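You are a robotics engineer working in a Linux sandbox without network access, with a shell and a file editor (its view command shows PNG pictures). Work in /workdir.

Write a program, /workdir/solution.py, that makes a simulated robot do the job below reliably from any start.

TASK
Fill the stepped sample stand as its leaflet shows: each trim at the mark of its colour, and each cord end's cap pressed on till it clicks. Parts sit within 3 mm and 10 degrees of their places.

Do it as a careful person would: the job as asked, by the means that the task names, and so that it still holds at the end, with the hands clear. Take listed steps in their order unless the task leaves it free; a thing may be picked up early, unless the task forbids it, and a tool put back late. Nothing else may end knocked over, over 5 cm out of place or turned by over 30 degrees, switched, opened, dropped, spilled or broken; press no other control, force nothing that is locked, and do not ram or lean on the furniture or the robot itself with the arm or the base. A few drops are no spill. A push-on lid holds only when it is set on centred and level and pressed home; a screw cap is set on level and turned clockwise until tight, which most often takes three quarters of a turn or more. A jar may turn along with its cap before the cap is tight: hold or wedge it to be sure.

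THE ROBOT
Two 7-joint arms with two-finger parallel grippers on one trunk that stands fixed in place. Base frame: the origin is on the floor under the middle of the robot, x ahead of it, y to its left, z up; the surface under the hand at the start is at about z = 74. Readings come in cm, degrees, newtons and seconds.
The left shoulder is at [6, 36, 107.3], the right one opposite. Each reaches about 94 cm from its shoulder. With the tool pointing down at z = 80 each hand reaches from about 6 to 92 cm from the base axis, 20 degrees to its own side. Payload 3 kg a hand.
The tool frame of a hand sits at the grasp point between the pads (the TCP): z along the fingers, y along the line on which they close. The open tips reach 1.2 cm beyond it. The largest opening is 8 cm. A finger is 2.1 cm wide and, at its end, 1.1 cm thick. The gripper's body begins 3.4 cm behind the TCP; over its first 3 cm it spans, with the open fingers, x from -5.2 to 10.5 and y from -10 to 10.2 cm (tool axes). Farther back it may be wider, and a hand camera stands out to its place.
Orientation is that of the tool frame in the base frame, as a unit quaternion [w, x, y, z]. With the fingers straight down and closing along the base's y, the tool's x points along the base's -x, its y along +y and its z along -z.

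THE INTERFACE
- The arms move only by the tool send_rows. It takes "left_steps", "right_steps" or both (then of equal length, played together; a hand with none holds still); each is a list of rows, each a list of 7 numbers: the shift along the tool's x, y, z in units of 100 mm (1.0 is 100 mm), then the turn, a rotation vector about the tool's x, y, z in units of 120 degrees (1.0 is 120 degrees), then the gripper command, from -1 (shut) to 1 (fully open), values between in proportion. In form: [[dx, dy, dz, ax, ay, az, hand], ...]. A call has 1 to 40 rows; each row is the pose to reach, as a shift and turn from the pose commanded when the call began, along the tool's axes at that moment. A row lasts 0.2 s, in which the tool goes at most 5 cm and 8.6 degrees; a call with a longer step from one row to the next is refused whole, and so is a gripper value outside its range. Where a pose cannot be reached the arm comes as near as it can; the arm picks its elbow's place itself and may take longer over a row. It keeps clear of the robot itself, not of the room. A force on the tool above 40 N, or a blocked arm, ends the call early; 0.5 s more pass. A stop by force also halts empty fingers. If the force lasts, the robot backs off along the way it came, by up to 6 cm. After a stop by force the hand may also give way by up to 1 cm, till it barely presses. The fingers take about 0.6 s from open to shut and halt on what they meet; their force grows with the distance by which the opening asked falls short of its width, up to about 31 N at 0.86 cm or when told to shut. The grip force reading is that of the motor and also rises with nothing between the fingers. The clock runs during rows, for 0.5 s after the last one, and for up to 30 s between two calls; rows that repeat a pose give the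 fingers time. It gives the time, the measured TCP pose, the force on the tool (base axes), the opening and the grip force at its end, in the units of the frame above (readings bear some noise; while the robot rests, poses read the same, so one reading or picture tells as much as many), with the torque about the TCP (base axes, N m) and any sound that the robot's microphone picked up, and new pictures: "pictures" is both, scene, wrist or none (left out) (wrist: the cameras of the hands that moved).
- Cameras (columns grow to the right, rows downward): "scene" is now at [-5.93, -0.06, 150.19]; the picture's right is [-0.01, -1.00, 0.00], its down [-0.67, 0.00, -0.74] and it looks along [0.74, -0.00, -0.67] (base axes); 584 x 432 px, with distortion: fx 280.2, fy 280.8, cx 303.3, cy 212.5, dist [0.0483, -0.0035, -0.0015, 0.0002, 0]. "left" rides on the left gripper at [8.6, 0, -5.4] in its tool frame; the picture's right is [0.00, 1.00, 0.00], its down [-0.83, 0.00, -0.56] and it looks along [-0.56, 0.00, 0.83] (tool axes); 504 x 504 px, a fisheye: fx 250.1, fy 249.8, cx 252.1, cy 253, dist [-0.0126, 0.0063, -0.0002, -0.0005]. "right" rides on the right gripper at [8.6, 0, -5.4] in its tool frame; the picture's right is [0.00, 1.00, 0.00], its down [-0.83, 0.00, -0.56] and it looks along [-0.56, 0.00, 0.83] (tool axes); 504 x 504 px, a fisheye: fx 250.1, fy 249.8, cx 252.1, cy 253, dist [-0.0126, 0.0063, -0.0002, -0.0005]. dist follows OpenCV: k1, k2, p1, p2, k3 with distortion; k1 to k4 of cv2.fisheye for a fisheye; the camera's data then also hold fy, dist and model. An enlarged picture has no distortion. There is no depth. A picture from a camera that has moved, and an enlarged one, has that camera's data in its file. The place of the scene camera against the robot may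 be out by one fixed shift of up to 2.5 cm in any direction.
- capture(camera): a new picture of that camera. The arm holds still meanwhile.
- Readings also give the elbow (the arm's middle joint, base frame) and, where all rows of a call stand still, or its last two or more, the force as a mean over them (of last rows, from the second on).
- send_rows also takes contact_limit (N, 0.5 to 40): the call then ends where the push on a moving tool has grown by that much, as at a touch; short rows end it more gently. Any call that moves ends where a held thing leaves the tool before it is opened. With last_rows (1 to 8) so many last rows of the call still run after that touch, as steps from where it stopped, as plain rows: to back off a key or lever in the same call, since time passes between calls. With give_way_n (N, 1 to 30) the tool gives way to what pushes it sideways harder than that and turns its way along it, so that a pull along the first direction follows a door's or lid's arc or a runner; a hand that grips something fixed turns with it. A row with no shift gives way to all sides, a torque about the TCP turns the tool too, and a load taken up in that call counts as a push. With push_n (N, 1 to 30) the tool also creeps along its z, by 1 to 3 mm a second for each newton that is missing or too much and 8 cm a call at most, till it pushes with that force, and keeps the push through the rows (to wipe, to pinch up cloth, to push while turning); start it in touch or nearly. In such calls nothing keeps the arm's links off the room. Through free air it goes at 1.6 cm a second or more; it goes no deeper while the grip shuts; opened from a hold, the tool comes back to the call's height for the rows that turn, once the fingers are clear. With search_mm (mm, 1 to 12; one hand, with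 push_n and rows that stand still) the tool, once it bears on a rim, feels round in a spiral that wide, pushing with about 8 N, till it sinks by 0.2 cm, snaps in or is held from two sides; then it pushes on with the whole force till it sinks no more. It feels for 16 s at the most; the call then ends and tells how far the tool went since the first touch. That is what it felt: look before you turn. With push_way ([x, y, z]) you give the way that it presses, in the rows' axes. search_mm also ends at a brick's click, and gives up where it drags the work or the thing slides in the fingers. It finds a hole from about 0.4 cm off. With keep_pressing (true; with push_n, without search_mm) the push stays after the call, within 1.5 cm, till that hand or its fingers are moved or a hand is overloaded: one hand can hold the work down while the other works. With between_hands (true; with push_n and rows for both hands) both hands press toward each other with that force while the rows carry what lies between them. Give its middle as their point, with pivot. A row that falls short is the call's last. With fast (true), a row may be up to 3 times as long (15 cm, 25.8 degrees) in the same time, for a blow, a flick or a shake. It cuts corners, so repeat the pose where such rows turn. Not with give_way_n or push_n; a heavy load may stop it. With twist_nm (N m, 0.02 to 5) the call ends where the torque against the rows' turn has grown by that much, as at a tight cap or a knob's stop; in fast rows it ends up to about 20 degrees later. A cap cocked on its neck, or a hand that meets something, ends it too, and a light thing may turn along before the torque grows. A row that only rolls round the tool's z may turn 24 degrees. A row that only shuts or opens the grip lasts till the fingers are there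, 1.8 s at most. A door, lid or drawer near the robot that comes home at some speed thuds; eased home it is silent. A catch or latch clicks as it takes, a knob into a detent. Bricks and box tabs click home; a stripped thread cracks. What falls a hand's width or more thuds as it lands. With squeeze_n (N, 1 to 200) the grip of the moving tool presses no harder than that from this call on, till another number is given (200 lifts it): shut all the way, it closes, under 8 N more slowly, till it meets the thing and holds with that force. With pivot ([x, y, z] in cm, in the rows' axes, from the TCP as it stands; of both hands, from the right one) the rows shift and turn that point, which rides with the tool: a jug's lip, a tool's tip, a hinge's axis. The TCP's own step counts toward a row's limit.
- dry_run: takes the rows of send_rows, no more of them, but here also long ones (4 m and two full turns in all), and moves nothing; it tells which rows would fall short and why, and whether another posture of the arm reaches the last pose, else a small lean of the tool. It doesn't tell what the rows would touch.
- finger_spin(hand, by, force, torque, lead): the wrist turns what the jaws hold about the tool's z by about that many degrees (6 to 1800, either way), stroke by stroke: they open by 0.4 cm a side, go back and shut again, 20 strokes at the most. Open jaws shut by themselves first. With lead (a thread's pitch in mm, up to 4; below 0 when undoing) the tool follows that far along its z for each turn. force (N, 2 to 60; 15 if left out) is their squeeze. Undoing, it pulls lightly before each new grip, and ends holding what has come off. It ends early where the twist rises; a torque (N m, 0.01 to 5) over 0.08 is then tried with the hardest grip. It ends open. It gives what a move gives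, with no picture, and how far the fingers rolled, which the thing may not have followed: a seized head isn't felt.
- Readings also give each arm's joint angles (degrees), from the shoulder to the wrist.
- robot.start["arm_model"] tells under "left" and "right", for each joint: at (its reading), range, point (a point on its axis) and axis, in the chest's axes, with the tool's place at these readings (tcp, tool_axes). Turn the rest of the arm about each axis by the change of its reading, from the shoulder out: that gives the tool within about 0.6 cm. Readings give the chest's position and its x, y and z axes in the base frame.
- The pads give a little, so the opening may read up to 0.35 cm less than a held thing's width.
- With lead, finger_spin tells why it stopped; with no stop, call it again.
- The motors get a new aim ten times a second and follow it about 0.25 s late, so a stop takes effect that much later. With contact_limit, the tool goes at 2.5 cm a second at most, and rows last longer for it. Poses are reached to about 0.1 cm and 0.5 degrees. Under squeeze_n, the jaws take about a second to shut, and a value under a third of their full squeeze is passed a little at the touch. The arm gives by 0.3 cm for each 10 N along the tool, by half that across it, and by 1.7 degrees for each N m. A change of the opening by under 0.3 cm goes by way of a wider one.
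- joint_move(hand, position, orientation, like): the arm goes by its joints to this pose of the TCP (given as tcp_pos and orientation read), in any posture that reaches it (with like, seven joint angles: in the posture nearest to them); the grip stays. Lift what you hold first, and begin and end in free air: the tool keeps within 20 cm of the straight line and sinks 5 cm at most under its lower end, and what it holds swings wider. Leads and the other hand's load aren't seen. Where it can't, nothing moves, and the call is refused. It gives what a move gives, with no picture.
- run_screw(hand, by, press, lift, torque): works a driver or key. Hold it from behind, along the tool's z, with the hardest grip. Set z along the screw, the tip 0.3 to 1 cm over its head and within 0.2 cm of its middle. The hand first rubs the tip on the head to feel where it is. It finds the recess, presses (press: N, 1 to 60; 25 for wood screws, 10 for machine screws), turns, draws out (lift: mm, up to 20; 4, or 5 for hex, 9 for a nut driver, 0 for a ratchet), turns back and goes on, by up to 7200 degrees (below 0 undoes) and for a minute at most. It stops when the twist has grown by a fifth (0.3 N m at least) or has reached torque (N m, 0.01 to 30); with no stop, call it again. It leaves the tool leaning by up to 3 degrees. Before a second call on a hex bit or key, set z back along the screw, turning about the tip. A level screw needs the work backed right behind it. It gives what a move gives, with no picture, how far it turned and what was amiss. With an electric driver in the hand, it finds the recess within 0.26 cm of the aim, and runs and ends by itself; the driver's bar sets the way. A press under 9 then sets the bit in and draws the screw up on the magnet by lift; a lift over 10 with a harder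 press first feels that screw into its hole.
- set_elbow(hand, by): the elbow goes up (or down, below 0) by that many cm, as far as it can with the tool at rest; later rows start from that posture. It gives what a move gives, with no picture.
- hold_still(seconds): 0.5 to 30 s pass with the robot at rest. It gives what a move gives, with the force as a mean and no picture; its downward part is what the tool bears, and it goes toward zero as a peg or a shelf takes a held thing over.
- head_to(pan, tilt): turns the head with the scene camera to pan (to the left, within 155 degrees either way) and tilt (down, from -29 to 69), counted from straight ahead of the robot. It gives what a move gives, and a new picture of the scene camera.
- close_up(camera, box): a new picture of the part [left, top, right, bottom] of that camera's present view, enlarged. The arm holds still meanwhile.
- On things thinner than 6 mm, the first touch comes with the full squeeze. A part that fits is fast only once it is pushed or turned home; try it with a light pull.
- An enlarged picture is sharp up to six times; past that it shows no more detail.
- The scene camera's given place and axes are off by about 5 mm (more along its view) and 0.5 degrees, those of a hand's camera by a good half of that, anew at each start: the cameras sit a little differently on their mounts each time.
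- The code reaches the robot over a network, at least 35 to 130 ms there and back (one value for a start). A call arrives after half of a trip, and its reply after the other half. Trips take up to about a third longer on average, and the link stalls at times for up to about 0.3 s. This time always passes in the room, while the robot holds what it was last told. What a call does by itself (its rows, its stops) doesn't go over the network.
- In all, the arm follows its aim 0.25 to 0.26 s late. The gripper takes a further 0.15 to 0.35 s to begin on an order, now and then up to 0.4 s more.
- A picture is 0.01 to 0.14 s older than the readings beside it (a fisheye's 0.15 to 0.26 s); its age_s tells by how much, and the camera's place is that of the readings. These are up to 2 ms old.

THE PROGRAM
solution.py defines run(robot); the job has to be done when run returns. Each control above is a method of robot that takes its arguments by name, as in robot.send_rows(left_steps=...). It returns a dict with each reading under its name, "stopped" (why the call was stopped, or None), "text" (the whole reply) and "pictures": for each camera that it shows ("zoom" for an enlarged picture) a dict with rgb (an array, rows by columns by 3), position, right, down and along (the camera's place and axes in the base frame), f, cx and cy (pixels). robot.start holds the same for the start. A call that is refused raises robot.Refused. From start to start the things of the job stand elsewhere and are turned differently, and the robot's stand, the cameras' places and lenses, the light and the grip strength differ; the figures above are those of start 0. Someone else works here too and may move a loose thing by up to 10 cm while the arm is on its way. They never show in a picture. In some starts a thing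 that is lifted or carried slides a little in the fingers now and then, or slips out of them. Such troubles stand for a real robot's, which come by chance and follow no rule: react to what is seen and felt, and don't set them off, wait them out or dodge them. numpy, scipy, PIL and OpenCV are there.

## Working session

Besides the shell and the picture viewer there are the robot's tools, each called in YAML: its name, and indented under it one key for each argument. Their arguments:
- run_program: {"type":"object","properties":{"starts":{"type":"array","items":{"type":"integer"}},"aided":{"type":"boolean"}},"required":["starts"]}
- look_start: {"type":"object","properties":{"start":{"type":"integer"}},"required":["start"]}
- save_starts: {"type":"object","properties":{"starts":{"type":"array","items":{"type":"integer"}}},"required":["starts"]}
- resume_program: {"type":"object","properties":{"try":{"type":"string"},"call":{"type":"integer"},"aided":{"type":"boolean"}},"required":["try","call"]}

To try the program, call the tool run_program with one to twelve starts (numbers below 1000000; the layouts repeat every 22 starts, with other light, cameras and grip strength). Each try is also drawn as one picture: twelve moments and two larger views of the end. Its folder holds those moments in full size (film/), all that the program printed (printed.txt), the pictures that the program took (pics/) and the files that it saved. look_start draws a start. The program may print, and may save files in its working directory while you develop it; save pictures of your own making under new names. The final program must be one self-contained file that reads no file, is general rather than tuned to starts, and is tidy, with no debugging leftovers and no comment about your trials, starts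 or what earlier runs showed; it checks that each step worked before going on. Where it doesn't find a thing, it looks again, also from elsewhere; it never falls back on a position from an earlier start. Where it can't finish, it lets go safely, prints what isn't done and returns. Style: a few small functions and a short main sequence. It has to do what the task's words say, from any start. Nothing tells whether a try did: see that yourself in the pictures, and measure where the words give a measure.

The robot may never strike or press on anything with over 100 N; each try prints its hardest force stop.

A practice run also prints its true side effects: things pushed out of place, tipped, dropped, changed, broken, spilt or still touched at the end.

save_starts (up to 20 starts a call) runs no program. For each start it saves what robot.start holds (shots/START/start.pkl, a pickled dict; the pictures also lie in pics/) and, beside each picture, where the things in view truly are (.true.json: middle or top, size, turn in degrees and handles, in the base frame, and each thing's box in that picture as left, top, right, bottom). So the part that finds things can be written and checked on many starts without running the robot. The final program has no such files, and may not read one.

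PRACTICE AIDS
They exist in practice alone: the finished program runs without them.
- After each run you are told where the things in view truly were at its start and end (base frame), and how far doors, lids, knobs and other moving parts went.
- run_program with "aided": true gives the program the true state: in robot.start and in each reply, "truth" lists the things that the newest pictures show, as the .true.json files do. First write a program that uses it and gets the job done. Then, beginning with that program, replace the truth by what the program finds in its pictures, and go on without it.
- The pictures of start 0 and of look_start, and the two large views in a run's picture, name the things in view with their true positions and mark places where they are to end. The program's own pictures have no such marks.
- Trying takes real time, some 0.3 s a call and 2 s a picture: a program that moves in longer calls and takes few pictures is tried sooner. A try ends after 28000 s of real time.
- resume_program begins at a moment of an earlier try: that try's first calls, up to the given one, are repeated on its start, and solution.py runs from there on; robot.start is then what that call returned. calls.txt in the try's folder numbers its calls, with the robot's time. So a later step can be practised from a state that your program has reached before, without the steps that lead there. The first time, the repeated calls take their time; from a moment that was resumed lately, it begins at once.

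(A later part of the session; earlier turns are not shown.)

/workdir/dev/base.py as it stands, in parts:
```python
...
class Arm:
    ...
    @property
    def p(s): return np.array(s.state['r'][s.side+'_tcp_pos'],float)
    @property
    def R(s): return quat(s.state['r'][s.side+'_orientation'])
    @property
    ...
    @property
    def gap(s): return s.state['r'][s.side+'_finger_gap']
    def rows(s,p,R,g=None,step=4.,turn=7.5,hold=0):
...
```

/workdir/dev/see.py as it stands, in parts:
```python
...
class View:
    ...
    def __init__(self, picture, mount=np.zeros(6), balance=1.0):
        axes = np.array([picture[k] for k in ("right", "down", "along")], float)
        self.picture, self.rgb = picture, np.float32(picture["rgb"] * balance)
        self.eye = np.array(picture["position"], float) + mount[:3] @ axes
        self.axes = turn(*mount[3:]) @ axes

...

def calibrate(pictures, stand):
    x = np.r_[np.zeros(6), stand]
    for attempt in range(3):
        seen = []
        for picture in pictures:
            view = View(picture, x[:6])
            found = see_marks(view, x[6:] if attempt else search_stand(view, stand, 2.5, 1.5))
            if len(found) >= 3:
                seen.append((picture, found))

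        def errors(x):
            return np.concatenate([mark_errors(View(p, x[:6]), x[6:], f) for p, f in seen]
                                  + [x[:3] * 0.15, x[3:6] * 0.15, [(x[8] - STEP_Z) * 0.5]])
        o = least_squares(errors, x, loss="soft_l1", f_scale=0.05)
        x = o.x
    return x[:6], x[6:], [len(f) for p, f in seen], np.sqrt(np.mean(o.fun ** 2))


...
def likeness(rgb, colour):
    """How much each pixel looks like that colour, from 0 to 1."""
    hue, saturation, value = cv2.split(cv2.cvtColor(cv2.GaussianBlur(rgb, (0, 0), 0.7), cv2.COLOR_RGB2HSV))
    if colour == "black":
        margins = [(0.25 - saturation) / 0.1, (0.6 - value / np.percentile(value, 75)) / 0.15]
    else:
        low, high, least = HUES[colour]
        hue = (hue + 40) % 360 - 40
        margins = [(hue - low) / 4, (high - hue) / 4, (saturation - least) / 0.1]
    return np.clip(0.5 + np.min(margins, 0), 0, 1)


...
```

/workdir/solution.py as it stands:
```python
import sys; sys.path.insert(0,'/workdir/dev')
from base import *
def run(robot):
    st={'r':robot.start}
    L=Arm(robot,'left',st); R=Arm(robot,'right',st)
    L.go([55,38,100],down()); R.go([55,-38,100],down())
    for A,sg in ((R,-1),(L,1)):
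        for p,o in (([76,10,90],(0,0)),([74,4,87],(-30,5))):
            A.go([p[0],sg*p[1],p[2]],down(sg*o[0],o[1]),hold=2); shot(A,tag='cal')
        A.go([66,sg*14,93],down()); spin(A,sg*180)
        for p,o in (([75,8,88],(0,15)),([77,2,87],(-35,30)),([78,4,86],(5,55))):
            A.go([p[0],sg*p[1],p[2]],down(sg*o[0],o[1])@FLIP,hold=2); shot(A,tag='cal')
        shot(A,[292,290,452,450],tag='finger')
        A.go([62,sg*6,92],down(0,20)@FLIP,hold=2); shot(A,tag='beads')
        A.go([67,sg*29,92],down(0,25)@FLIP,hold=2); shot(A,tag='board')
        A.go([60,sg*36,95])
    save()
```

```bash
cd /workdir && cat > dev/sol.py <<'E'
"""Fills the stepped sample stand: D-rings, sliders, bells, caps and beads, each at the mark of its colour.

Lengths are in cm and angles in degrees. A pose is a 4 x 4 matrix. A part's own frame has its origin at
the foot, z up, and y along the width on which the fingers close.
"""
import cv2
import numpy as np
from numpy.linalg import inv, norm
from scipy import ndimage
from scipy.optimize import least_squares
from scipy.spatial.transform import Rotation

# The stand's frame: x forward, y left, z up, from the middle of its front row of marks.
MARKS = np.array([[11.7, y, 3.2] for y in (11.0, 4.6, -2.4, -10.0)] + [[6.2, y, 1.6] for y in (9.0, 0.6, -8.4)]
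                 + [[0.0, y, 0.0] for y in (12.2, 7.4, 2.6, -2.6, -7.4, -12.2)])
STEP_EDGES, STAND_HALF_WIDTH = (-0.85, 4.9, 10.45, 15.9), 14.5
TABLE_Z, STEP_HEIGHT, BOARD_HEIGHT = 74.0, 1.5, 0.9
# Least and greatest hue, and least saturation.
HUES = {"red": (-14, 9, 0.3), "orange": (10, 23, 0.45), "yellow": (36, 62, 0.38), "green": (90, 175, 0.2),
        "blue": (218, 243, 0.38), "purple": (247, 295, 0.24)}
PIXELS = 24  # to the centimetre, in the crops that outlines are fitted to
HOVER = 3.8
LOOKOUTS = {"left": [(72, 31), (68, 9)], "right": [(72, -27), (68, -7)]}


class Trouble(Exception):
    """A step did not work out."""


# ---------------------------------------------------------------- geometry

def turn(*vector):
    return Rotation.from_rotvec(vector, degrees=True).as_matrix()


def rotvec(frame):
    return Rotation.from_matrix(frame[:3, :3]).as_rotvec(degrees=True)


def pose(position=(0, 0, 0), rotation=np.eye(3)):
    return np.block([[rotation, np.reshape(position, (3, 1))], [np.zeros(3), 1]])


def spun(angle):
    return pose(rotation=turn(0, 0, angle))


def raised(frame, by):
    return pose((0, 0, by)) @ frame


def placed(frame, points):
    return points @ frame[:3, :3].T + frame[:3, 3]


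def heading(frame):
    return np.degrees(np.arctan2(frame[1, 0], frame[0, 0]))


def tool(position, yaw=0, pitch=0):
    """A hand that points down, leaning forward by `pitch`, with its camera on the far side."""
    return pose(position, turn(0, 0, yaw) @ turn(0, -pitch, 0) @ np.diag([1, -1, -1]))


# ---------------------------------------------------------------- the parts

def bar(y0, y1, z0, z1):
    return [(y0, z0), (y1, z0), (y1, z1), (y0, z1)]


def slab(*outlines):
    """The convex pieces of a flat part, from their outlines (y, z)."""
    return np.array([[(x, y, z) for y, z in outline for x in (-0.25, 0.25)] for outline in outlines])


def lathe(*profile):
    """The convex pieces of a round part, from its profile (radius, z)."""
    t = np.linspace(0, 2 * np.pi, 20, endpoint=False)
    hoops = [np.c_[r * np.cos(t), r * np.sin(t), z + 0 * t] for r, z in profile]
    return np.array([np.vstack(pair) for pair in zip(hoops, hoops[1:])])


def d_ring(width):
    a, b, t = width / 2, 0.275 + 0.425 * width, np.linspace(0, np.pi, 11)
    outer, inner = (np.c_[(a - d) * np.cos(t), 1 + (b - d) * np.sin(t)] for d in (0, 0.5))
    return slab(bar(-a, a, 0, 0.5), bar(-a, 0.5 - a, 0, 1), bar(a - 0.5, a, 0, 1),
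                *([outer[k], outer[k + 1], inner[k + 1], inner[k]] for k in range(10)))


def slider(width):
    a = width / 2
    return slab(bar(-a, 0.5 - a, 0, 2.9), bar(a - 0.5, a, 0, 2.9), *(bar(-a, a, z, z + 0.5) for z in (0, 1.2, 2.4)))


class Part:
    """`seat` is its place from its mark, `entry` how far it goes in there, `low` how high the fingers stay."""

    def __init__(self, kind, shape, mark, colours, seat, entry, low):
        self.kind, self.shape, self.colour, self.entry, self.low = kind, shape, colours[mark], entry, low
        self.home = pose(MARKS[mark] + seat)
        self.width, self.flat = np.ptp(shape[..., 1]), np.ptp(shape[..., 0]) < 1
        self.pose, self.sunk, self.done = None, 0.0, False

    def __str__(self):
        return f"{self.colour} {self.kind}"

    def showing(self):
        """The shape without what a collar hides of it."""
        return np.maximum(self.shape, [-np.inf, -np.inf, self.sunk])


def list_parts(colours):
    """All the parts, in the order of the leaflet."""
    bell = lathe((0.8, 0), (0.8, 0.7), (1.1, 1.55), (1.1, 2.7))
    cap = lathe((0.8, 0), (0.8, 0.5), (1.08, 0.55), (1.08, 1.35), (0.9, 1.65), (0.4, 1.8))
    bead = lathe((0.8, 0), (1.15, 0.6), (1.15, 1.6), (0.8, 2.2))
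    return ([Part("D-ring", d_ring(w), k, colours, (2.0, 0, 0), 0.7, 0.75) for k, w in enumerate((3, 3.5, 4.2, 5))]
            + [Part("slider", slider(w), k, colours, (2.0, 0, 0), 0.7, 1.0) for k, w in enumerate((3.5, 4.2, 5), 4)]
            + [Part("bell", bell, k, colours, (2.28, 0, 0), 0.8, 1.3) for k in (7, 8, 9)]
            + [Part("cap", cap, k, colours, (2.28, 0, 2.2), 0.5, 0.65) for k in (7, 8, 9)]
            + [Part("bead", bead, k, colours, (2.28, 0, 0), 1.65, 0.6) for k in (10, 11, 12)])


# ---------------------------------------------------------------- pictures

class View:
    """A picture and its camera, corrected for the camera's seat on the hand and its colour cast."""

    def __init__(self, picture, mount=np.zeros(6), balance=1.0):
        axes = np.array([picture[k] for k in ("right", "down", "along")], float)
        self.picture, self.rgb = picture, np.float32(picture["rgb"] * balance)
        self.eye = np.array(picture["position"], float) + mount[:3] @ axes
        self.axes = turn(*mount[3:]) @ axes

    def project(self, points):
        c, q = self.picture, (points - self.eye) @ self.axes.T
        if c.get("model") == "fisheye":
            r = np.maximum(np.hypot(q[..., 0], q[..., 1]), 1e-9)
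            t = np.arctan2(r, q[..., 2])
            scale = t * np.polyval([*c["dist"][3::-1], 1], t * t) / r
        else:
            scale = 1 / np.maximum(q[..., 2], 1e-3)
        return q[..., :2] * scale[..., None] * [c["f"], c.get("fy", c["f"])] + [c["cx"] - 0.5, c["cy"] - 0.5]

    def sample(self, points, image=None):
        image = self.rgb if image is None else image
        return cv2.remap(image, np.float32(self.project(points)), None, cv2.INTER_LINEAR)

    def crop(self, centre, radius):
        """An undistorted view of what lies within `radius` of a point."""
        distance, half = norm(centre - self.eye), int(radius * PIXELS)
        along = (centre - self.eye) / distance
        right = np.cross(self.axes[1], along)
        right /= norm(right)
        down, steps = np.cross(along, right), (np.arange(-half, half)[:, None] + 0.5) / PIXELS
        return View(dict(rgb=self.sample(centre + steps * right + steps[:, None] * down), position=self.eye,
                         right=right, down=down, along=along, f=distance * PIXELS, cx=half, cy=half))

    def silhouette(self, pieces):
        mask = np.zeros(self.rgb.shape[:2], np.uint8)
        for piece in np.int32(np.round(np.clip(self.project(pieces), -2000, 2000) * 16)):
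            cv2.fillConvexPoly(mask, cv2.convexHull(piece), 1, cv2.LINE_8, 4)
        return np.float32(mask)

    def likeness(self, colour):
        """How much each pixel looks like that colour, from 0 to 1."""
        hue, saturation, value = cv2.split(cv2.cvtColor(cv2.GaussianBlur(self.rgb, (0, 0), 0.7), cv2.COLOR_RGB2HSV))
        if colour == "black":
            margins = [(0.25 - saturation) / 0.1, (0.6 - value / (np.percentile(value, 75) + 1)) / 0.15]
        else:
            low, high, least = HUES[colour]
            hue = (hue + 40) % 360 - 40
            margins = [(hue - low) / 4, (high - hue) / 4, (saturation - least) / 0.1]
        return np.float32(np.clip(0.5 + np.min(margins, 0), 0, 1))


def search_stand(view, guess, reach, swing):
    """The stand's pose near a guess at which its marks are most vivid against their sides."""
    vivid = np.ptp(view.rgb, axis=2) / (view.rgb.max(2) + 20)
    dx, dy = np.meshgrid(np.arange(-reach, reach, 0.25), np.arange(-reach, reach, 0.4))
    shifts, best = np.stack([dx, dy, 0 * dx], -1), (-np.inf, guess)
    for yaw in np.arange(-swing, swing + 0.1, 1.5):
        stand, score = guess @ spun(yaw), 0
        for mark in MARKS:
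            middle, *sides = (view.sample(placed(stand, mark + [0, y, 0]) + shifts, vivid) for y in (0, -1.9, 1.9))
            score = score + middle - np.maximum(*sides)
        k = np.unravel_index(score.argmax(), score.shape)
        if score[k] > best[0]:
            best = (score[k], pose(shifts[k]) @ stand)
    return best[1]


def see_marks(view, stand):
    """The marks that show whole: number -> (pixel of the middle, colour, colour of the stand beside it)."""
    x, y = np.meshgrid(np.linspace(-0.88, 0.88, 45), np.linspace(-1.8, 1.8, 91), indexing="ij")
    grid, found = np.stack([x, y, 0 * x], -1), {}
    for number, mark in enumerate(MARKS):
        points = placed(stand, mark + grid)
        patch = view.sample(points)
        ink, ground = np.median(patch[18:27, 35:56], (0, 1)), np.median(patch[:, [0, -1]], (0, 1))
        contrast = ink - ground
        labels = ndimage.label((patch - ground) @ contrast > contrast @ contrast / 2)[0]
        inside = labels == labels[22, 45]
        size = np.sqrt(12 * grid[inside].var(0))[:2]
        if norm(contrast) > 30 and np.abs(size - (1.0, 2.2)).max() < 0.12:
            found[number] = (view.project(points[inside].mean(0)), ink, ground)
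    return found


def mark_errors(view, stand, found):
    """By how many centimetres, across the view, the marks lie off their places."""
    points = placed(stand, MARKS[list(found)])
    scale = norm(points - view.eye, axis=1, keepdims=True) / view.picture["f"]
    return (view.project(points) - [mark[0] for mark in found.values()]) * scale


def name_colour(rgb):
    hue, saturation, _ = cv2.cvtColor(np.float32([[rgb]]), cv2.COLOR_RGB2HSV)[0, 0]
    nearest = min(HUES, key=lambda name: abs((hue - np.mean(HUES[name][:2]) + 180) % 360 - 180))
    return nearest if saturation > 0.25 else "black"


def overlap(crops, pieces):
    """How well a shape covers its colour in the crops, from 0 to 1."""
    scores = []
    for view, seen, care in crops:
        mask = view.silhouette(pieces)
        near = cv2.dilate(mask, np.ones((PIXELS, PIXELS)))
        scores.append((mask * seen * care).sum() / ((np.maximum(mask, seen * near) * care).sum() + 50))
    return np.mean(scores)


def fit(crops, shape, start, slack, blurs=(6, 3, 1.5)):
    """Moves a shape from `start` till its outline matches. `slack`: its likely shift and turn along its own axes."""
    free, slack = np.flatnonzero(slack), np.array(slack, float)
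    middle, steps = pose(shape.mean((0, 1))), np.array([0.025, 0.025, 0.025, 1, 1, 1])

    def frame(x):
        return start @ middle @ pose(x[:3], turn(*x[3:])) @ inv(middle)

    def errors(x, blur):
        pieces = placed(frame(x), shape)
        return np.concatenate([cv2.GaussianBlur((view.silhouette(pieces) - seen) * care, (0, 0), blur)[::2, ::2].ravel()
                               for view, seen, care in crops] + [x[free] / slack[free]])

    x = np.zeros(6)
    for blur in np.repeat(blurs, 3):
        slopes = np.array([errors(x + d, blur) - errors(x - d, blur) for d in np.diag(steps)[free] * blur]).T
        x[free] -= np.linalg.lstsq(slopes, errors(x, blur), rcond=None)[0] * steps[free] * blur * 2
    return frame(x), overlap(crops, placed(frame(x), shape))


# ---------------------------------------------------------------- one arm

class Arm:
    """An arm with its hand camera. `stand` is where this arm's own readings put the stand."""

    def __init__(self, robot, side):
        self.robot, self.side, self.sign = robot, side, 1 if side == "left" else -1
        self.reply = robot.start
        self.aim, self.opening, self.heard = self.pose, 8.0, ""
        self.mount, self.balance, self.stand = np.zeros(6), np.ones(3), None

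    @property
    def pose(self):
        w, x, y, z = self.reply[self.side + "_orientation"]
        return pose(self.reply[self.side + "_tcp_pos"], Rotation.from_quat([x, y, z, w]).as_matrix())

    @property
    def gap(self):
        return self.reply[self.side + "_finger_gap"]

    def move(self, *targets, step=4.0, opening=None, rest=1, **options):
        """Goes straight through the poses; tells whether it got to the last."""
        self.opening = self.opening if opening is None else opening
        path = [self.aim]
        for target in targets:
            last, way = path[-1], inv(path[-1]) @ target
            count = int(max(norm(way[:3, 3]) / step, norm(rotvec(way)) / 8)) + 1
            path += [last @ pose(way[:3, 3] * k, turn(*rotvec(way) * k)) for k in np.arange(1, count + 1) / count]
        path = path[1:] + path[-1:] * rest
        for first in range(0, len(path), 22):
            ways = [inv(self.aim) @ target for target in path[first:first + 22]]
            rows = [np.r_[way[:3, 3] / 10, rotvec(way) / 120, self.opening / 4 - 1].tolist() for way in ways]
            self.reply = self.robot.send_rows(**{self.side + "_steps": rows}, **options)
            self.heard += "".join(line for line in self.reply["text"].splitlines() if line.startswith("heard"))
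            if self.reply["stopped"]:
                self.resume(ways[-1])
                return False
            self.aim = self.aim @ ways[-1]
        self.aim[:3, 3] += np.clip(self.pose[:3, 3] - self.aim[:3, 3], -0.3, 0.3) / 4
        return True

    def resume(self, way):
        """Works out what the arm is left aiming at after a stop."""
        if "row's line" in self.reply["stopped"] and norm(rotvec(way)) < 0.1:
            line, got = way[:3, 3], (inv(self.aim) @ self.pose)[:3, 3]
            self.aim = self.aim @ pose(line * (got @ line) / (line @ line + 1e-9))
        else:
            self.aim = self.pose

    def travel(self, target, height, **options):
        """Goes to a pose, keeping the TCP at that height or over it on the way."""
        ends = [raised(end, max(height - end[2, 3], 0)) for end in (self.aim, target)]
        if not self.move(*ends, target, **options):
            raise Trouble(self.reply["stopped"])

    def park(self):
        self.travel(tool((62, 44 * self.sign, 96), 0, 20), 90)

    def look(self):
        return View(self.robot.capture(camera=self.side)["pictures"][self.side], self.mount, self.balance)

    def zoom(self, view, centre, radius):
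        """An enlarged picture of that part of the present view."""
        half = view.picture["f"] * radius / norm(centre - view.eye)
        middle = np.clip(view.project(centre), half, np.array(view.rgb.shape[1::-1]) - half)
        reply = self.robot.close_up(camera=self.side, box=[int(v) for v in (*middle - half, *middle + half)])
        return View(reply["pictures"]["zoom"], self.mount, self.balance)

    def spare_reach(self, frames):
        """By how much the arm could stretch further at these poses."""
        offset = frames[..., :3, 3] - (6, 36 * self.sign, 107.3)
        along = (offset * frames[..., :3, 2]).sum(-1)
        return 71.9 - np.hypot(along - 20.7, np.sqrt((offset ** 2).sum(-1) - along ** 2) - 8.8)

    def find_stand(self):
        for x, y in ((75, 9), (68, 2), (76, 18), (60, 12)):
            self.travel(tool((x, y * self.sign, 92)) @ spun(180), 95)
            view = self.look()
            stand = search_stand(view, pose((x, 0, TABLE_Z + STEP_HEIGHT)), 14, 21)
            if len(see_marks(view, stand)) >= 5:
                return view, stand
        raise Trouble("the stand is not to be seen")

    def calibrate(self):
        """Finds the stand, and the camera's seat and cast, from views on both sides of a half turn of the wrist."""
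        view, stand = self.find_stand()
        pictures, side = [view.picture], self.sign
        for x, y, z, yaw, pitch, roll in ((-1, 3, 12, -30, 5, 180), (-9, 12, 17, 0, 0, 90), (0, 7, 13, 0, 15, 0),
                                          (2, 1, 12, -35, 30, 0), (3, 3, 11, 5, 55, 0)):
            self.move(stand @ tool((x, y * side, z), yaw * side, pitch) @ spun(-roll * side), rest=2)
            pictures.append(self.look().picture)

        def errors(x):
            marks = [mark_errors(View(p, x[:6]), stand @ pose(x[6:9], turn(0, 0, x[9])), found) for p, found in seen]
            return np.r_[np.vstack(marks).ravel(), x[:6] * 0.15, x[8] * 0.5]

        x, self.stand = np.zeros(10), None
        for _ in range(3):
            views = [View(picture, self.mount) for picture in pictures]
            seen = [(v.picture, see_marks(v, search_stand(v, stand, 2.5, 1.5) if self.stand is None else self.stand))
                    for v in views]
            seen = [(picture, found) for picture, found in seen if len(found) >= 3]
            if len(seen) < 3:
                raise Trouble("too few marks show")
            x = least_squares(errors, x, loss="soft_l1", f_scale=0.05).x
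            self.mount, self.stand = x[:6], stand @ pose(x[6:9], turn(0, 0, x[9]))
        white = np.median([mark[2] for _, found in seen for mark in found.values()], 0)
        self.balance = white.mean() / white
        return [(number, mark[1] * self.balance) for _, found in seen for number, mark in found.items()]

    def see_stand(self, view, spot):
        """The stand's pose as this very view has it, going most by the marks near a spot."""
        found = see_marks(view, self.stand)
        if len(found) < 2:
            return self.stand
        weights = 1 / (1 + norm(placed(self.stand, MARKS[list(found)]) - spot, axis=1, keepdims=True) / 8)

        def errors(x):
            return np.r_[(mark_errors(view, pose(x) @ self.stand, found) * weights).ravel(), x * 0.1]

        return pose(least_squares(errors, np.zeros(3), loss="soft_l1", f_scale=0.03).x) @ self.stand


# ---------------------------------------------------------------- the job

def grip_on(part, pitch):
    """The hand's pose on an upright part, with the pads' lowest corner in its middle plane."""
    return tool((0, 0, part.low), 0, pitch) @ pose((1.05, 0, -1.2))


def clearance(frame, width, points):
    """The least distance between the points and a hand that is about to close on that width."""
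    a = width / 2
    boxes = np.array([[(-1.05, a, 0.2), (1.05, a + 1.8, 1.2)], [(-1.05, a, -1.2), (1.05, a + 2.4, 0.2)],
                      [(-1.3, a, -3.4), (1.3, a + 3.2, -1.2)], [(-2.2, -1, -12), (2.2, 10.2, -3.4)],
                      [(-5.2, -1, -8.3), (0, 4, -4.5)], [(0, -1, -8), (10.5, 3, -4.7)]])
    local = placed(inv(frame), points[norm(points - frame[:3, 3], axis=1) < 13])[:, None]
    local[..., 1] = np.abs(local[..., 1])
    return norm(local - np.clip(local, boxes[:, 0], boxes[:, 1]), axis=-1).min(initial=9)


class Job:
    def __init__(self, robot):
        self.arms = [Arm(robot, "left"), Arm(robot, "right")]
        self.busy, self.parts, self.colours = None, [], []

    def use(self, arm):
        if self.busy not in (None, arm):
            self.busy.park()
        self.busy = arm

    def read_stand(self):
        inks = []
        for arm in self.arms:
            arm.move(pose((55, 40 * arm.sign, 100), arm.aim[:3, :3]))
        for arm in self.arms[::-1]:
            self.use(arm)
            inks += arm.calibrate()
        if len({number for number, _ in inks}) < len(MARKS):
            raise Trouble("not all the marks can be read")
        self.colours = [name_colour(np.median([ink for n, ink in inks if n == k], 0)) for k in range(len(MARKS))]
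        self.parts = list_parts(self.colours)

    # ------------------------------------------------------------ finding parts

    def masks(self, arm, view, part):
        """Where a view shows the part's colour, and where that tells something: not on its like that is known."""
        tab = np.array([[(x, y, 0) for x in (-0.7, 0.7) for y in (-1.3, 1.3)]])
        known = [placed(arm.stand, mark + tab) for mark, colour in zip(MARKS, self.colours) if colour == part.colour]
        known += [placed(other.pose, other.shape * (1.15, 1.15, 1.05)) for other in self.parts
                  if other is not part and other.pose is not None and other.colour == part.colour]
        return view, view.likeness(part.colour), 1 - np.max([view.silhouette(pieces) for pieces in known], 0)

    def supports(self, arm, spot):
        """The heights on which a thing at that spot may rest."""
        x, y, _ = placed(inv(arm.stand), spot)
        step, top = np.searchsorted(STEP_EDGES, x), arm.stand[2, 3]
        if 1 <= step <= 3 and abs(y) < STAND_HALF_WIDTH:
            return [top + 1.6 * (step - 1)]
        return [top - STEP_HEIGHT, top - STEP_HEIGHT + BOARD_HEIGHT]

    def spots(self, arm, views, part, centre):
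        """The middles of the patches on which all views agree that they have the part's colour."""
        axes = [np.arange(c - r, c + r, 0.2) for c, r in zip(centre, (17, 15))] + [TABLE_Z + np.arange(0.3, 7, 0.3)]
        grid = np.stack(np.meshgrid(*axes, indexing="ij"), -1)
        votes = [view.sample(grid.reshape(len(grid), -1, 3), seen * care)
                 for view, seen, care in (self.masks(arm, view, part) for view in views)]
        labels = ndimage.label(np.min(votes, 0).reshape(grid.shape[:3]) > 0.5, np.ones((3, 3, 3)))[0]
        sizes = np.bincount(labels.ravel())
        return [grid[labels == k].mean(0) for k in np.flatnonzero((sizes > 25) & (sizes < 4000))]

    def match(self, arm, views, part, spot):
        """The pose in which the part best explains the patch at a spot: (score, pose, depth in a collar)."""
        crops = [self.masks(arm, view.crop(spot, part.width / 2 + 1.5), part) for view in views]
        guesses = []
        for level, z in enumerate(self.supports(arm, spot)):
            part.sunk = 0.6 if level and part.kind not in ("cap", "bead") else 0.0
            for yaw in range(-90, 90, 12) if part.flat else [0]:
                start = pose((*spot[:2], z), turn(0, 0, yaw))
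                guesses.append((overlap(crops, placed(start, part.showing())), start, part.sunk))
        results = []
        for _, start, part.sunk in sorted(guesses, key=lambda guess: -guess[0])[:3]:
            frame, score = fit(crops, part.showing(), start, (1, 1, 0, 0, 0, 20 * part.flat), (6, 2))
            results.append((score, frame, part.sunk))
        return max(results, key=lambda result: result[0])

    def survey(self, arm, centre):
        """Looks round a spot from two sides, for all parts whose place is not known."""
        self.use(arm)
        views = []
        for aside in (-6, 6):
            arm.travel(tool((centre[0] - 4, centre[1] + aside, TABLE_Z + 17), 0, 25), 88, opening=8)
            views.append(arm.look())
        lost = [part for part in self.parts if part.pose is None]
        matches = [(*self.match(arm, views, part, spot), part) for part in lost
                   for spot in self.spots(arm, views, part, centre)]
        for score, frame, sunk, part in sorted(matches, key=lambda match: -match[0]):
            taken = any(norm(other.pose[:2, 3] - frame[:2, 3]) < 1.5 for other in lost if other.pose is not None)
            if score > 0.5 and part.pose is None and not taken:
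                part.pose, part.sunk = frame, sunk

    def find(self, part):
        for arm in self.arms if part.flat else self.arms[::-1]:
            for centre in LOOKOUTS[arm.side]:
                if part.pose is None:
                    self.survey(arm, centre)
        if part.pose is None:
            raise Trouble("it is not to be seen")

    def close_look(self, arm, view, part, guess, slack):
        centre, radius = placed(guess, part.showing().mean((0, 1))), part.width / 2 + 1.3
        crop = arm.zoom(view, centre, radius).crop(centre, radius)
        return fit([self.masks(arm, crop, part)], part.showing(), guess, slack)

    # ------------------------------------------------------------ planning

    def obstacles(self, arm, part):
        x, y = np.meshgrid(np.arange(STEP_EDGES[1], STEP_EDGES[3], 0.8), np.linspace(-1, 1, 37) * STAND_HALF_WIDTH)
        steps = np.c_[x.ravel(), y.ravel(), 1.6 + 1.6 * (x.ravel() > STEP_EDGES[2])]
        return np.vstack([placed(arm.stand, steps)] + [
            placed(other.pose, other.shape * (1, narrow, 1)).reshape(-1, 3) for other in self.parts
            if other is not part and other.pose is not None and not (part.kind == "cap" and other.kind == "bell"
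                                                                     and other.colour == part.colour and other.done)
            for narrow in ((1, 0.5, 0) if other.flat else (1,))])

    def best_turn(self, arm, part, frame, grip, points):
        """The part's pose, turned in one of the ways that are alike, that suits the hand best: (merit, pose)."""
        turns = (0, 180) if part.flat else np.arange(-45, 46, 7.5) - heading(frame)
        options = [(-np.inf, frame)]
        for option in (frame @ spun(angle) for angle in turns):
            hand = option @ grip
            reach = arm.spare_reach(hand)
            if reach > 0 and abs(heading(option)) < 60:
                room = clearance(hand, part.width, points)
                options.append((min(reach / 1.5, (room - 0.1) / 0.5, 1) - abs(heading(option)) / 500, option))
        return max(options, key=lambda option: option[0])

    def plan(self, part, start, seat):
        """The best way to take the part from a pose to a seat of the stand: (merit, arm, grip, start, seat)."""
        options = []
        for arm in self.arms:
            points = self.obstacles(arm, part)
            for pitch in range(16, 54, 2):
                grip = grip_on(part, pitch)
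                (first, source), (second, goal) = (self.best_turn(arm, part, frame, grip, points)
                                                   for frame in (start, arm.stand @ seat))
                merit = min(first, second) - abs(pitch - 25) / 200 - abs(start[1, 3] - 30 * arm.sign) / 1000
                options.append((merit, arm, grip, source, inv(arm.stand) @ goal))
        return max(options, key=lambda option: option[0])

    def route(self, part):
        """The next move of a part: home, or into a free slot from which the other hand can take it home."""
        options = [self.plan(part, part.pose, part.home)]
        if options[0][0] < 0 and part.flat:
            for other in self.parts:
                slot = self.arms[0].stand @ other.home
                if other.flat and other is not part and other.width >= part.width and not any(
                        p.pose is not None and norm(p.pose[:3, 3] - slot[:3, 3]) < 1.5 for p in self.parts):
                    merit, *way = self.plan(part, part.pose, other.home)
                    merit = min(merit, self.plan(part, slot, part.home)[0]) - (other.width - part.width) / 10
                    options.append((merit, *way))
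        return max(options, key=lambda option: option[0])

    def safe_height(self, arm, part, target, below):
        """The TCP's height for going to a target with something that reaches `below` it."""
        points = self.obstacles(arm, part)
        line = np.linspace(arm.aim[:2, 3], target[:2, 3], 25)
        near = norm(points[:, None, :2] - line, axis=-1).min(1) < 7
        return points[near, 2].max(initial=TABLE_Z + 4) + 1.0 + below

    # ------------------------------------------------------------ moving parts

    def pick(self, arm, part, grip):
        """Takes the part; gives its pose in the hand."""
        for _ in range(3):
            hover = raised(part.pose @ grip, HOVER)
            arm.travel(hover, self.safe_height(arm, part, hover, 3), opening=part.width + 1.2, rest=2)
            guess, part.pose = part.pose, None
            frame, score = self.close_look(arm, arm.look(), part, guess, (1, 1, 0, 0, 0, 20 * part.flat))
            if score < 0.45:
                raise Trouble("it is no longer where it was")
            part.pose = frame
            if norm(frame[:3, 3] - guess[:3, 3]) < 0.5:
                break
        target = part.pose @ grip
        arm.move(raised(target, HOVER - 0.3), rest=0)
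        reached = arm.move(target, step=0.4, contact_limit=7)
        if reached:
            arm.move(target, opening=0, rest=4, squeeze_n=20)
        frame, part.pose, part.sunk = part.pose, None, 0.0
        if not reached or abs(arm.gap - part.width) > 0.35:
            self.let_go(arm, part)
            raise Trouble("the fingers did not get round it")
        return inv(arm.pose) @ frame

    def let_go(self, arm, part):
        arm.move(arm.aim, opening=part.width + 0.9, rest=3)
        arm.move(raised(arm.aim, HOVER), step=1.5)

    def insert(self, arm, part, held, seat):
        """Carries the held part to a seat and lowers it in, aiming anew while it lands on the rim."""
        arm.move(raised(arm.aim, 1.2), step=0.5, rest=0)
        for _ in range(5):
            target = arm.stand @ seat @ inv(held)
            hover = pose((0 if part.flat else -3, 0, part.entry + 0.8)) @ target
            arm.travel(hover, self.safe_height(arm, part, hover, target[2, 3] - placed(arm.stand, seat[:3, 3])[2]), rest=2)
            if arm.gap < part.width - 0.6:
                raise Trouble("it slipped out")
            view = arm.look()
            goal = arm.see_stand(view, target[:3, 3]) @ seat
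            frame, score = self.close_look(arm, view, part, arm.pose @ held, (0.3, 0.05, 0.15, 1, 4, 1))
            held = inv(arm.pose) @ frame
            target, arm.heard = goal @ inv(held), ""
            arm.move(raised(target, part.entry + 0.8), raised(target, part.entry + 0.35), step=1.5, rest=0)
            arm.move(raised(target, -0.15), step=0.12, contact_limit=8)
            if arm.pose[2, 3] - target[2, 3] < 0.3 or "snap" in arm.heard:
                return goal
            arm.move(raised(arm.aim, 1.0))
        raise Trouble("it does not go in")

    def shift(self, part):
        """One move of a part, checked by a look at where it was left."""
        self.find(part)
        merit, arm, grip, part.pose, seat = self.route(part)
        if merit < -0.3:
            raise Trouble("no hand can get at it")
        self.use(arm)
        goal = self.insert(arm, part, self.pick(arm, part, grip), seat)
        self.let_go(arm, part)
        part.sunk = 0.0 if part.kind == "bead" else part.entry
        frame, score = self.close_look(arm, arm.look(), part, goal, (1, 1, 0, 0, 0, 10 * part.flat))
        if score < 0.45 or norm(frame[:3, 3] - goal[:3, 3]) > 0.5:
            raise Trouble("it did not stay in its place")
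        part.pose, part.done = goal, norm(seat[:3, 3] - part.home[:3, 3]) < 0.1

    def fill(self, kind):
        """Puts in all the parts of a kind, the nearest first, so that none stands in the hand's way."""
        for _ in range(12):
            waiting = [part for part in self.parts if part.kind == kind and not part.done]
            if not waiting:
                return
            try:
                for part in waiting:
                    self.find(part)
                part = min(waiting, key=lambda part: part.pose[0, 3] - 100 * (part.pose[2, 3] > TABLE_Z + 2))
                self.shift(part)
            except Trouble as trouble:
                print(f"{part}: {trouble}")


def run(robot):
    job = Job(robot)
    job.read_stand()
    for kind in ("D-ring", "slider", "bell", "cap", "bead"):
        job.fill(kind)
    job.busy.park()
E
cat > dev/dbg.py <<'E'

# ================= DEBUG =================
import pickle as _pk, time as _time, traceback as _tb, functools as _ft
_LOGF=None; _N=[0]; _TILES=[]; _REC=[]; _T=[0.0]; _TRUTH=[None]
def _log(*a):
    global _LOGF
    if _LOGF is None: _LOGF=open('dbg.txt','w')
    print('#%d'%_N[0],*a,file=_LOGF,flush=True)
np.set_printoptions(precision=2,suppress=True,linewidth=200)
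class _Proxy:
    def __init__(s,r): s.r=r; s.start=r.start; s.Refused=r.Refused
    def __getattr__(s,n):
        f=getattr(s.r,n)
        def g(**k):
            r=f(**k); _N[0]+=1; _T[0]=r.get('t',_T[0])
            if r.get('truth'): _TRUTH[0]=r['truth']
            h=[l for l in r['text'].splitlines() if l.startswith('heard')]
            if r.get('stopped') or h:
                side='left' if 'left_steps' in k else 'right'
                _log('   stop',side,(r.get('stopped') or '')[:60],h,np.array(r[side+'_tcp_pos']),'F',np.array(r[side+'_ft_force']),'gap',r[side+'_finger_gap'])
            return r
        return g
def _tile(crop,seen,care,pieces,text):
    im=np.uint8(np.clip(crop.rgb,0,255)); m=np.uint8(np.dstack([seen*255,seen*255,np.maximum(seen*255,(1-care)*150)])*np.where(care>0.5,1,.6)[...,None])
    cs=cv2.findContours(np.uint8(crop.silhouette(pieces)),cv2.RETR_LIST,cv2.CHAIN_APPROX_NONE)[0]; cv2.drawContours(m,cs,-1,(255,0,255))
    t=cv2.resize(np.hstack([im,m]),(280,140),interpolation=cv2.INTER_AREA); cv2.putText(t,text,(2,11),0,.38,(0,255,255)); _TILES.append(t)
_fit=fit; _LAST=[None]
def fit(crops,shape,start,slack,*a):
    r=_fit(crops,shape,start,slack,*a); _LAST[0]=(crops,shape,start,slack,r); return r
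def _wrap(cls,name,after):
    f=getattr(cls,name)
    def g(s,*a,**k):
        try: r=f(s,*a,**k)
        except Trouble as e: _log(name,'TROUBLE',e); raise
        after(s,r,*a,**k); return r
    setattr(cls,name,g)
def _cl(s,r,arm,view,part,guess,slack,*a,**k):
    crops,shape,start,_,_=_LAST[0]; D=inv(guess)@r[0]; tag='held' if arm.opening==0 else 'look'
    _log('  ',tag,part,'sc %.2f'%r[1],'d',D[:3,3],rotvec(D).round(1),'at',r[0][:3,3],'gap',arm.gap)
    _tile(*crops[0],placed(r[0],shape),'%d %s %s %.2f'%(_N[0],tag,part.kind,r[1]))
    c=crops[0][0]; _REC.append(dict(n=_N[0],tag=tag,kind=part.kind,colour=part.colour,pic={**c.picture,'rgb':np.uint8(np.clip(c.rgb,0,255))},care=np.uint8(crops[0][2]),shape=shape,guess=guess,slack=slack,fit=r,tool=arm.pose,stand=arm.stand,truth=_TRUTH[0]))
_wrap(Job,'close_look',_cl)
_wrap(Arm,'calibrate',lambda s,r:_log('cal',s.side,s.mount,s.stand[:3,3],'%.2f'%heading(s.stand)))
_wrap(Arm,'see_stand',lambda s,r,*a:_log('   stand',r[:3,3]-s.stand[:3,3]))
_wrap(Job,'survey',lambda s,r,arm,c,*a:_log('survey',arm.side,c,[(str(p),*p.pose[:3,3].round(1).tolist()) for p in s.parts if p.pose is not None and not p.done and norm(p.pose[:2,3]-c)<22]))
_wrap(Job,'route',lambda s,r,p:_log('route',p,'%.2f'%r[0],r[1].side,'pitch %.0f'%np.degrees(np.arctan2(r[2][0,2],-r[2][2,2])),'from',r[3][:3,3],'%.0f'%heading(r[3]),'to',r[4][:3,3],'%.0f'%heading(r[4]),'t',_T[0]))
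_wrap(Job,'insert',lambda s,r,arm,p,*a:_log('   in',arm.pose[:3,3],'F',np.array(arm.reply[arm.side+'_ft_force']),arm.heard))
_wrap(Job,'shift',lambda s,r,p:None)
_run=run
def run(robot):
    t=_time.time()
    try: _run(_Proxy(robot))
    except Exception: _log(_tb.format_exc()); print('EXC',_tb.format_exc()[-300:])
    _log('end t',_T[0],'real %.0f'%(_time.time()-t))
    _pk.dump(_REC,open('rec.pkl','wb'))
    for k in range(0,len(_TILES),30):
        T=_TILES[k:k+30]; T+=[T[0]*0]*(-len(T)%5)
        cv2.imwrite('tiles%d.jpg'%(k//30),np.vstack([np.hstack(T[i:i+5]) for i in range(0,len(T),5)])[...,::-1])
E
cat > dev/mk.sh <<'E'
cd /workdir; cat dev/sol.py dev/dbg.py > solution.py; python3 -c "import solution"
E
sh dev/mk.sh
```

```text
(no output)
```

run_program:
  starts: [0]

```text
start 0: the program ran to its end; ended at 1708 s after 1193 calls; force stops 1, the hardest at 40 N; side effects: none; picture: runs/010_start0/film.png
truly, at the start (base frame, cm): d-ring middle [67.8, 25.7, 76.2], turned -69.0 degrees; d-ring middle [74.7, 36.5, 76.3], turned -69.0 degrees; d-ring middle [82.3, 31.3, 76.4], turned -69.0 degrees; d-ring middle [65.0, 32.8, 76.6], turned -69.0 degrees; strap slider middle [77.5, 29.4, 76.3], turned -69.0 degrees; strap slider middle [69.9, 34.6, 76.3], turned -69.0 degrees; strap slider middle [79.6, 38.4, 76.3], turned -69.0 degrees; cord end bell middle [80.9, -34.7, 76.2], turned -106.0 degrees; cord end bell middle [83.7, -24.7, 76.2], turned -106.0 degrees; cord end bell middle [82.3, -29.7, 76.2], turned -106.0 degrees; cord bead middle [67.4, -11.2, 75.1], turned -85.0 degrees; cord bead middle [67.9, -3.3, 75.1], turned -69.0 degrees; cord bead middle [64.3, 1.5, 75.1], turned -128.0 degrees; cord end cap middle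 [76.2, -27.9, 75.8], turned -106.0 degrees; cord end cap middle [74.7, -32.9, 75.8], turned -106.0 degrees; cord end cap middle [77.6, -22.9, 75.8], turned -106.0 degrees
truly, at the end (base frame, cm): d-ring middle [83.9, 12.6, 77.9], turned -94.0 degrees; d-ring middle [87.5, 6.4, 79.5], turned -90.0 degrees; d-ring middle [83.2, 29.0, 76.4], turned -65.0 degrees; d-ring middle [88.7, -8.2, 80.5], turned -90.0 degrees; strap slider middle [78.5, 26.8, 76.3], turned -65.0 degrees; strap slider middle [81.1, 4.0, 77.4], turned -96.0 degrees; strap slider middle [79.9, 35.9, 76.3], turned -64.0 degrees; cord end bell middle [65.9, 2.5, 75.0], turned 116.0 degrees; cord end bell middle [83.7, -24.7, 76.2], turned -106.0 degrees; cord end bell middle [78.7, 6.2, 76.9], turned 15.0 degrees; cord bead middle [67.4, -11.2, 75.1], turned -85.0 degrees; cord bead middle [67.9, -3.3, 75.1], turned -69.0 degrees; cord bead middle [63.8, 0.4, 75.1], turned -139.0 degrees; cord end cap middle [77.3, 14.0, 76.6], turned -42.0 degrees; cord end cap middle [77.3, 9.2, 76.9], turned -111.0 degrees; cord end cap middle [77.3, 4.4, 76.6], turned -105.0 degrees
green D-ring: the fingers did not get round it
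black D-ring: it does not go in
red D-ring: the fingers did not get round it
red D-ring: it does not go in
red D-ring: it is not to be seen
red D-ring: it is not to be seen
red D-ring: it is not to be seen
red D-ring: it is not to be seen
red D-ring: it is not to be seen
red D-ring: it is not to be seen
purple slider: the fingers did not get round it
purple slider: the fingers did not get round it
purple slider: the fingers did not get round it
purple slider: it does not go in
purple slider: the fingers did not get round it
purple slider: the fingers did not get round it
purple slider: the fingers did not get round it
purple slider: the fingers did not get round it
purple slider: the fingers did not get round it
purple slider: the fingers did not get round it
purple slider: the fingers did not get round it
purple slider: the fingers did not get round it
red bell: it does not go in
red bell: the fingers did not get round it
red bell: the fingers did not get round it
red bell: the fingers did not get round it
red bell: the fingers did not get round it
red bell: the fingers did not get round it
red bell: the fingers did not get round it
red bell: the fingers did not get round it
red bell: the fingers did not get round it
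red bell: the fingers did not get round it
red bell: the fingers did not get round it
blue cap: it is no longer where it was
yellow cap: it does not go in
yellow cap: the fingers did not get round it
yellow cap: the fingers did not get round it
yellow cap: it did not stay in its place
yellow cap: the fingers did not get round it
yellow cap: the fingers did not get round it
yellow cap: the fingers did not get round it
yellow cap: the fingers did not get round it
yellow cap: the fingers did not get round it
purple bead: the fingers did not get round it
purple bead: the fingers did not get round it
purple bead: it is no longer where it was
purple bead: it is no longer where it was
purple bead: it is no longer where it was
purple bead: it is no longer where it was
purple bead: it is no longer where it was
purple bead: it is no longer where it was
purple bead: it is no longer where it was
purple bead: it is no longer where it was
purple bead: it is no longer where it was
purple bead: it is no longer where it was
```

```bash
cd /workdir/runs/010_start0; head -75 dbg.txt | cut -c1-210; tail -1 dbg.txt
```

```text
#14 cal right [ 0.05 -0.37 -0.57  0.29  0.52  0.26] [75.12  1.76 75.38] 0.09
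#27 cal left [-0.09 -0.44 -0.08 -0.13  0.12 -0.16] [74.98  1.82 75.53] 0.10
#31 survey left (72, 31) [('black D-ring', 67.8, 25.9, 74.9), ('red D-ring', 74.7, 36.7, 74.9), ('blue D-ring', 82.3, 31.5, 74.9), ('green D-ring', 65.0, 32.9, 74.9), ('orange slider', 77.5, 29.5, 74.9), ('purp
#31 route green D-ring 0.84 left pitch 48 from [65.01 32.88 74.93] 22 to [ 8.2 -8.4  1.6] 0 t 49.6
#34    look green D-ring sc 0.84 d [-0.05 -0.05  0.  ] [ 0.   0.  -0.5] at [64.98 32.82 74.93] gap 6.21
#40    stand [-0.03 -0.01 -0.02]
#41    held green D-ring sc 0.91 d [-0.02 -0.08 -0.17] [-0.3  1.5 -0.5] at [82.97 -6.52 78.42] gap 4.9
#43    in [82.89 -6.65 79.58] F [-0.3  0.4  2.3] 
#47    look green D-ring sc 0.87 d [ 0.01 -0.01  0.  ] [ 0.   0.  -0.2] at [83.18 -6.58 77.11] gap 5.94
#47 route green D-ring 0.92 right pitch 36 from [83.17 -6.57 77.11] 0 to [ 13.7 -10.    3.2] -0 t 77.8
#51    look green D-ring sc 0.91 d [ 0.24 -0.05  0.  ] [ 0.   0.  -0.3] at [83.4  -6.62 77.11] gap 6.21
#56 shift TROUBLE the fingers did not get round it
#61 survey left (72, 31) [('black D-ring', 67.8, 25.9, 74.9), ('red D-ring', 74.7, 36.7, 74.9), ('blue D-ring', 82.3, 31.5, 74.9), ('orange slider', 77.5, 29.5, 74.9), ('purple slider', 69.9, 34.8, 74.9), ('yel
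#65 survey left (68, 9) [('black D-ring', 67.8, 25.9, 74.9), ('green D-ring', 83.3, -6.5, 77.1), ('orange bead', 67.8, -3.2, 74.0), ('purple bead', 64.2, 1.6, 74.0)]
#65 route green D-ring 0.92 right pitch 36 from [83.3  -6.54 77.13] 3 to [ 13.7 -10.    3.2] -0 t 110.0
#69    look green D-ring sc 0.82 d [ 0.05 -0.11  0.  ] [ 0.   0.  -2.9] at [83.36 -6.64 77.13] gap 6.21
#75    stand [-0.02 -0.01 -0.04]
#76    held green D-ring sc 0.94 d [ 0.05 -0.03 -0.13] [-0.1 -0.6  0.3] at [89.02 -8.29 79.98] gap 4.91
#78    in [89.1  -8.23 81.1 ] F [-0.6  1.   4.6] 
#82    look green D-ring sc 0.88 d [ 0.01 -0.04  0.  ] [ 0.   0.  -0.1] at [88.83 -8.27 78.54] gap 5.92
#82 route black D-ring 0.95 left pitch 26 from [67.77 25.86 74.93] 20 to [13.7 11.   3.2] 0 t 135.0
#86    look black D-ring sc 0.50 d [-0.02 -0.2   0.  ] [0.  0.  1.7] at [67.82 25.66 74.93] gap 4.17
#92    stand [0. 0. 0.]
#93    held black D-ring sc 0.47 d [1.51 0.03 1.46] [  1.2 -13.4  -0.5] at [90.37 12.43 81.7 ] gap 2.91
#95    stop left stopped in row 11 (left hand): the force on the tool changed [] [87.75 12.75 80.94] F [ 0.  -0.9 -0.5] gap 2.91
#98    stand [ 0.06 -0.    0.03]
#99    held black D-ring sc 0.59 d [ 1.7  -0.02  0.98] [ -0.2 -13.3  -0.5] at [90.39 12.88 81.36] gap 2.91
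#101    stop left stopped in row 9 (left hand): the force on the tool changed  [] [87.55 12.96 80.92] F [ 0.1 -0.1  1.4] gap 2.91
#104    stand [0.03 0.01 0.07]
#105    held black D-ring sc 0.67 d [0.67 0.02 0.51] [ 0.1  8.5 -0.7] at [90.49 12.89 81.52] gap 2.91
#107    stop left stopped in row 4 (left hand): the force on the tool passed i [] [87.41 12.77 80.52] F [-3.4  0.2  2.8] gap 2.96
#110    stand [0.48 0.74 0.47]
#111    held black D-ring sc 0.55 d [1.14 0.05 0.3 ] [  0.4 -10.4   0.4] at [89.98 13.04 80.68] gap 2.96
#113    stop left stopped in row 3 (left hand): the force on the tool changed  [] [85.32 12.99 80.04] F [ 0.3 -0.5  2.3] gap 2.96
#116    stand [0.03 0.01 0.02]
#117    held black D-ring sc 0.28 d [0.25 0.05 0.15] [-0.5 -1.1  0.2] at [89.14 12.62 80.99] gap 2.96
#119    stop left stopped in row 2 (left hand): the force on the tool changed  [] [84.39 12.35 79.87] F [-0.6 -0.3  0.7] gap 2.96
#120 insert TROUBLE it does not go in
#120 shift TROUBLE it does not go in
#124 survey left (72, 31) [('red D-ring', 74.7, 36.7, 74.9), ('blue D-ring', 82.3, 31.5, 74.9), ('orange slider', 77.5, 29.5, 74.9), ('purple slider', 69.9, 34.8, 74.9), ('yellow slider', 79.8, 38.9, 74.0)]
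#128 survey left (68, 9) [('orange bead', 67.8, -3.2, 74.0), ('purple bead', 64.2, 1.6, 74.0)]
#133 survey right (72, -27) [('black D-ring', 83.2, -12.7, 73.9), ('red bell', 81.0, -34.6, 74.8), ('blue bell', 83.8, -24.5, 74.8), ('yellow bell', 77.6, -22.9, 73.9), ('red cap', 76.3, -27.8, 74.8), ('blue ca
#133 route red D-ring 0.89 left pitch 38 from [74.69 36.66 74.93] 20 to [13.7  4.6  3.2] 0 t 204.2
#137    look red D-ring sc 0.73 d [-0.02 -0.06  0.  ] [0.  0.  1.5] at [74.68 36.6  74.93] gap 4.67
#139    stop left stopped in row 8 (left hand): the force on the tool changed  [] [75.56 36.79 77.59] F [-0.8  0.2  0.2] gap 4.67
#141 shift TROUBLE the fingers did not get round it
#145 survey left (72, 31) [('red D-ring', 74.7, 36.6, 74.9), ('blue D-ring', 82.3, 31.5, 74.9), ('orange slider', 77.5, 29.5, 74.9), ('purple slider', 69.9, 34.8, 74.9), ('yellow slider', 79.8, 38.9, 74.0)]
#145 route red D-ring 0.89 left pitch 38 from [74.69 36.56 74.93] 21 to [13.7  4.6  3.2] 0 t 224.7
#148    look red D-ring sc 0.74 d [-0.01  0.03  0.  ] [0.  0.  1.4] at [74.67 36.58 74.93] gap 4.65
#154    stand [0. 0. 0.]
#155    held red D-ring sc 0.90 d [ 0.01 -0.15  0.01] [-0.4  1.4 -0. ] at [88.65  6.65 82.41] gap 3.37
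#160    stand [0. 0. 0.]
#161    held red D-ring sc 0.93 d [-0.02 -0.07 -0.03] [-0.2  0.2 -0.1] at [88.79  6.37 82.11] gap 3.37
#166    stand [-0.01 -0.03 -0.01]
#167    held red D-ring sc 0.93 d [-0.04 -0.02 -0.03] [-0.1 -0.3  0.1] at [88.98  6.43 81.72] gap 3.37
#172    stand [-0.01 -0.03  0.02]
#173    held red D-ring sc 0.94 d [-0.01 -0.   -0.06] [ 0.1 -0.1 -0.1] at [89.    6.43 81.46] gap 3.37
#178    stand [0. 0. 0.]
#179    held red D-ring sc 0.93 d [ 0.03 -0.   -0.03] [-0.  -0.1  0.2] at [89.09  6.49 81.15] gap 3.37
#182 insert TROUBLE it does not go in
#182 shift TROUBLE it does not go in
#186 survey left (72, 31) [('blue D-ring', 82.3, 31.5, 74.9), ('orange slider', 77.5, 29.5, 74.9), ('purple slider', 69.9, 34.8, 74.9), ('yellow slider', 79.8, 38.9, 74.0)]
#190 survey left (68, 9) [('green bead', 67.5, -11.2, 73.9), ('orange bead', 67.8, -3.2, 74.0), ('purple bead', 64.2, 1.6, 74.0)]
#195 survey right (72, -27) [('black D-ring', 83.2, -12.7, 73.9), ('red bell', 81.0, -34.6, 74.8), ('blue bell', 83.8, -24.5, 74.8), ('yellow bell', 77.6, -22.9, 73.9), ('red cap', 76.3, -27.8, 74.8), ('blue ca
#199 survey right (68, -7) [('black D-ring', 83.2, -12.7, 73.9), ('yellow bell', 77.6, -22.9, 73.9), ('green bead', 67.5, -11.2, 73.9), ('orange bead', 67.8, -3.2, 74.0), ('purple bead', 64.2, 1.6, 74.0)]
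#204 survey left (72, 31) [('blue D-ring', 82.3, 31.5, 74.9), ('orange slider', 77.5, 29.5, 74.9), ('purple slider', 69.9, 34.8, 74.9), ('yellow slider', 79.8, 38.9, 74.0)]
#208 survey left (68, 9) [('green bead', 67.5, -11.2, 73.9), ('orange bead', 67.8, -3.2, 74.0), ('purple bead', 64.2, 1.6, 74.0)]
#213 survey right (72, -27) [('black D-ring', 83.2, -12.7, 73.9), ('red bell', 81.0, -34.6, 74.8), ('blue bell', 83.8, -24.5, 74.8), ('yellow bell', 77.6, -22.9, 73.9), ('red cap', 76.3, -27.8, 74.8), ('blue ca
#217 survey right (68, -7) [('black D-ring', 83.2, -12.7, 73.9), ('yellow bell', 77.6, -22.9, 73.9), ('green bead', 67.5, -11.2, 73.9), ('orange bead', 67.8, -3.2, 74.0), ('purple bead', 64.2, 1.6, 74.0)]
#222 survey left (72, 31) [('blue D-ring', 82.3, 31.5, 74.9), ('orange slider', 77.5, 29.5, 74.9), ('purple slider', 69.9, 34.8, 74.9), ('yellow slider', 79.8, 38.9, 74.0)]
#226 survey left (68, 9) [('green bead', 67.5, -11.2, 73.9), ('orange bead', 67.8, -3.2, 74.0), ('purple bead', 64.2, 1.6, 74.0)]
#231 survey right (72, -27) [('black D-ring', 83.2, -12.7, 73.9), ('red bell', 81.0, -34.6, 74.8), ('blue bell', 83.8, -24.5, 74.8), ('yellow bell', 77.6, -22.9, 73.9), ('red cap', 76.3, -27.8, 74.8), ('blue ca
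#235 survey right (68, -7) [('black D-ring', 83.2, -12.7, 73.9), ('yellow bell', 77.6, -22.9, 73.9), ('green bead', 67.5, -11.2, 73.9), ('orange bead', 67.8, -3.2, 74.0), ('purple bead', 64.2, 1.6, 74.0)]
#240 survey left (72, 31) [('blue D-ring', 82.3, 31.5, 74.9), ('orange slider', 77.5, 29.5, 74.9), ('purple slider', 69.9, 34.8, 74.9), ('yellow slider', 79.8, 38.9, 74.0)]
#244 survey left (68, 9) [('green bead', 67.5, -11.2, 73.9), ('orange bead', 67.8, -3.2, 74.0), ('purple bead', 64.2, 1.6, 74.0)]
#1193 end t 1708.0 real 2175
```

View /workdir/runs/010_start0/tiles0.jpg

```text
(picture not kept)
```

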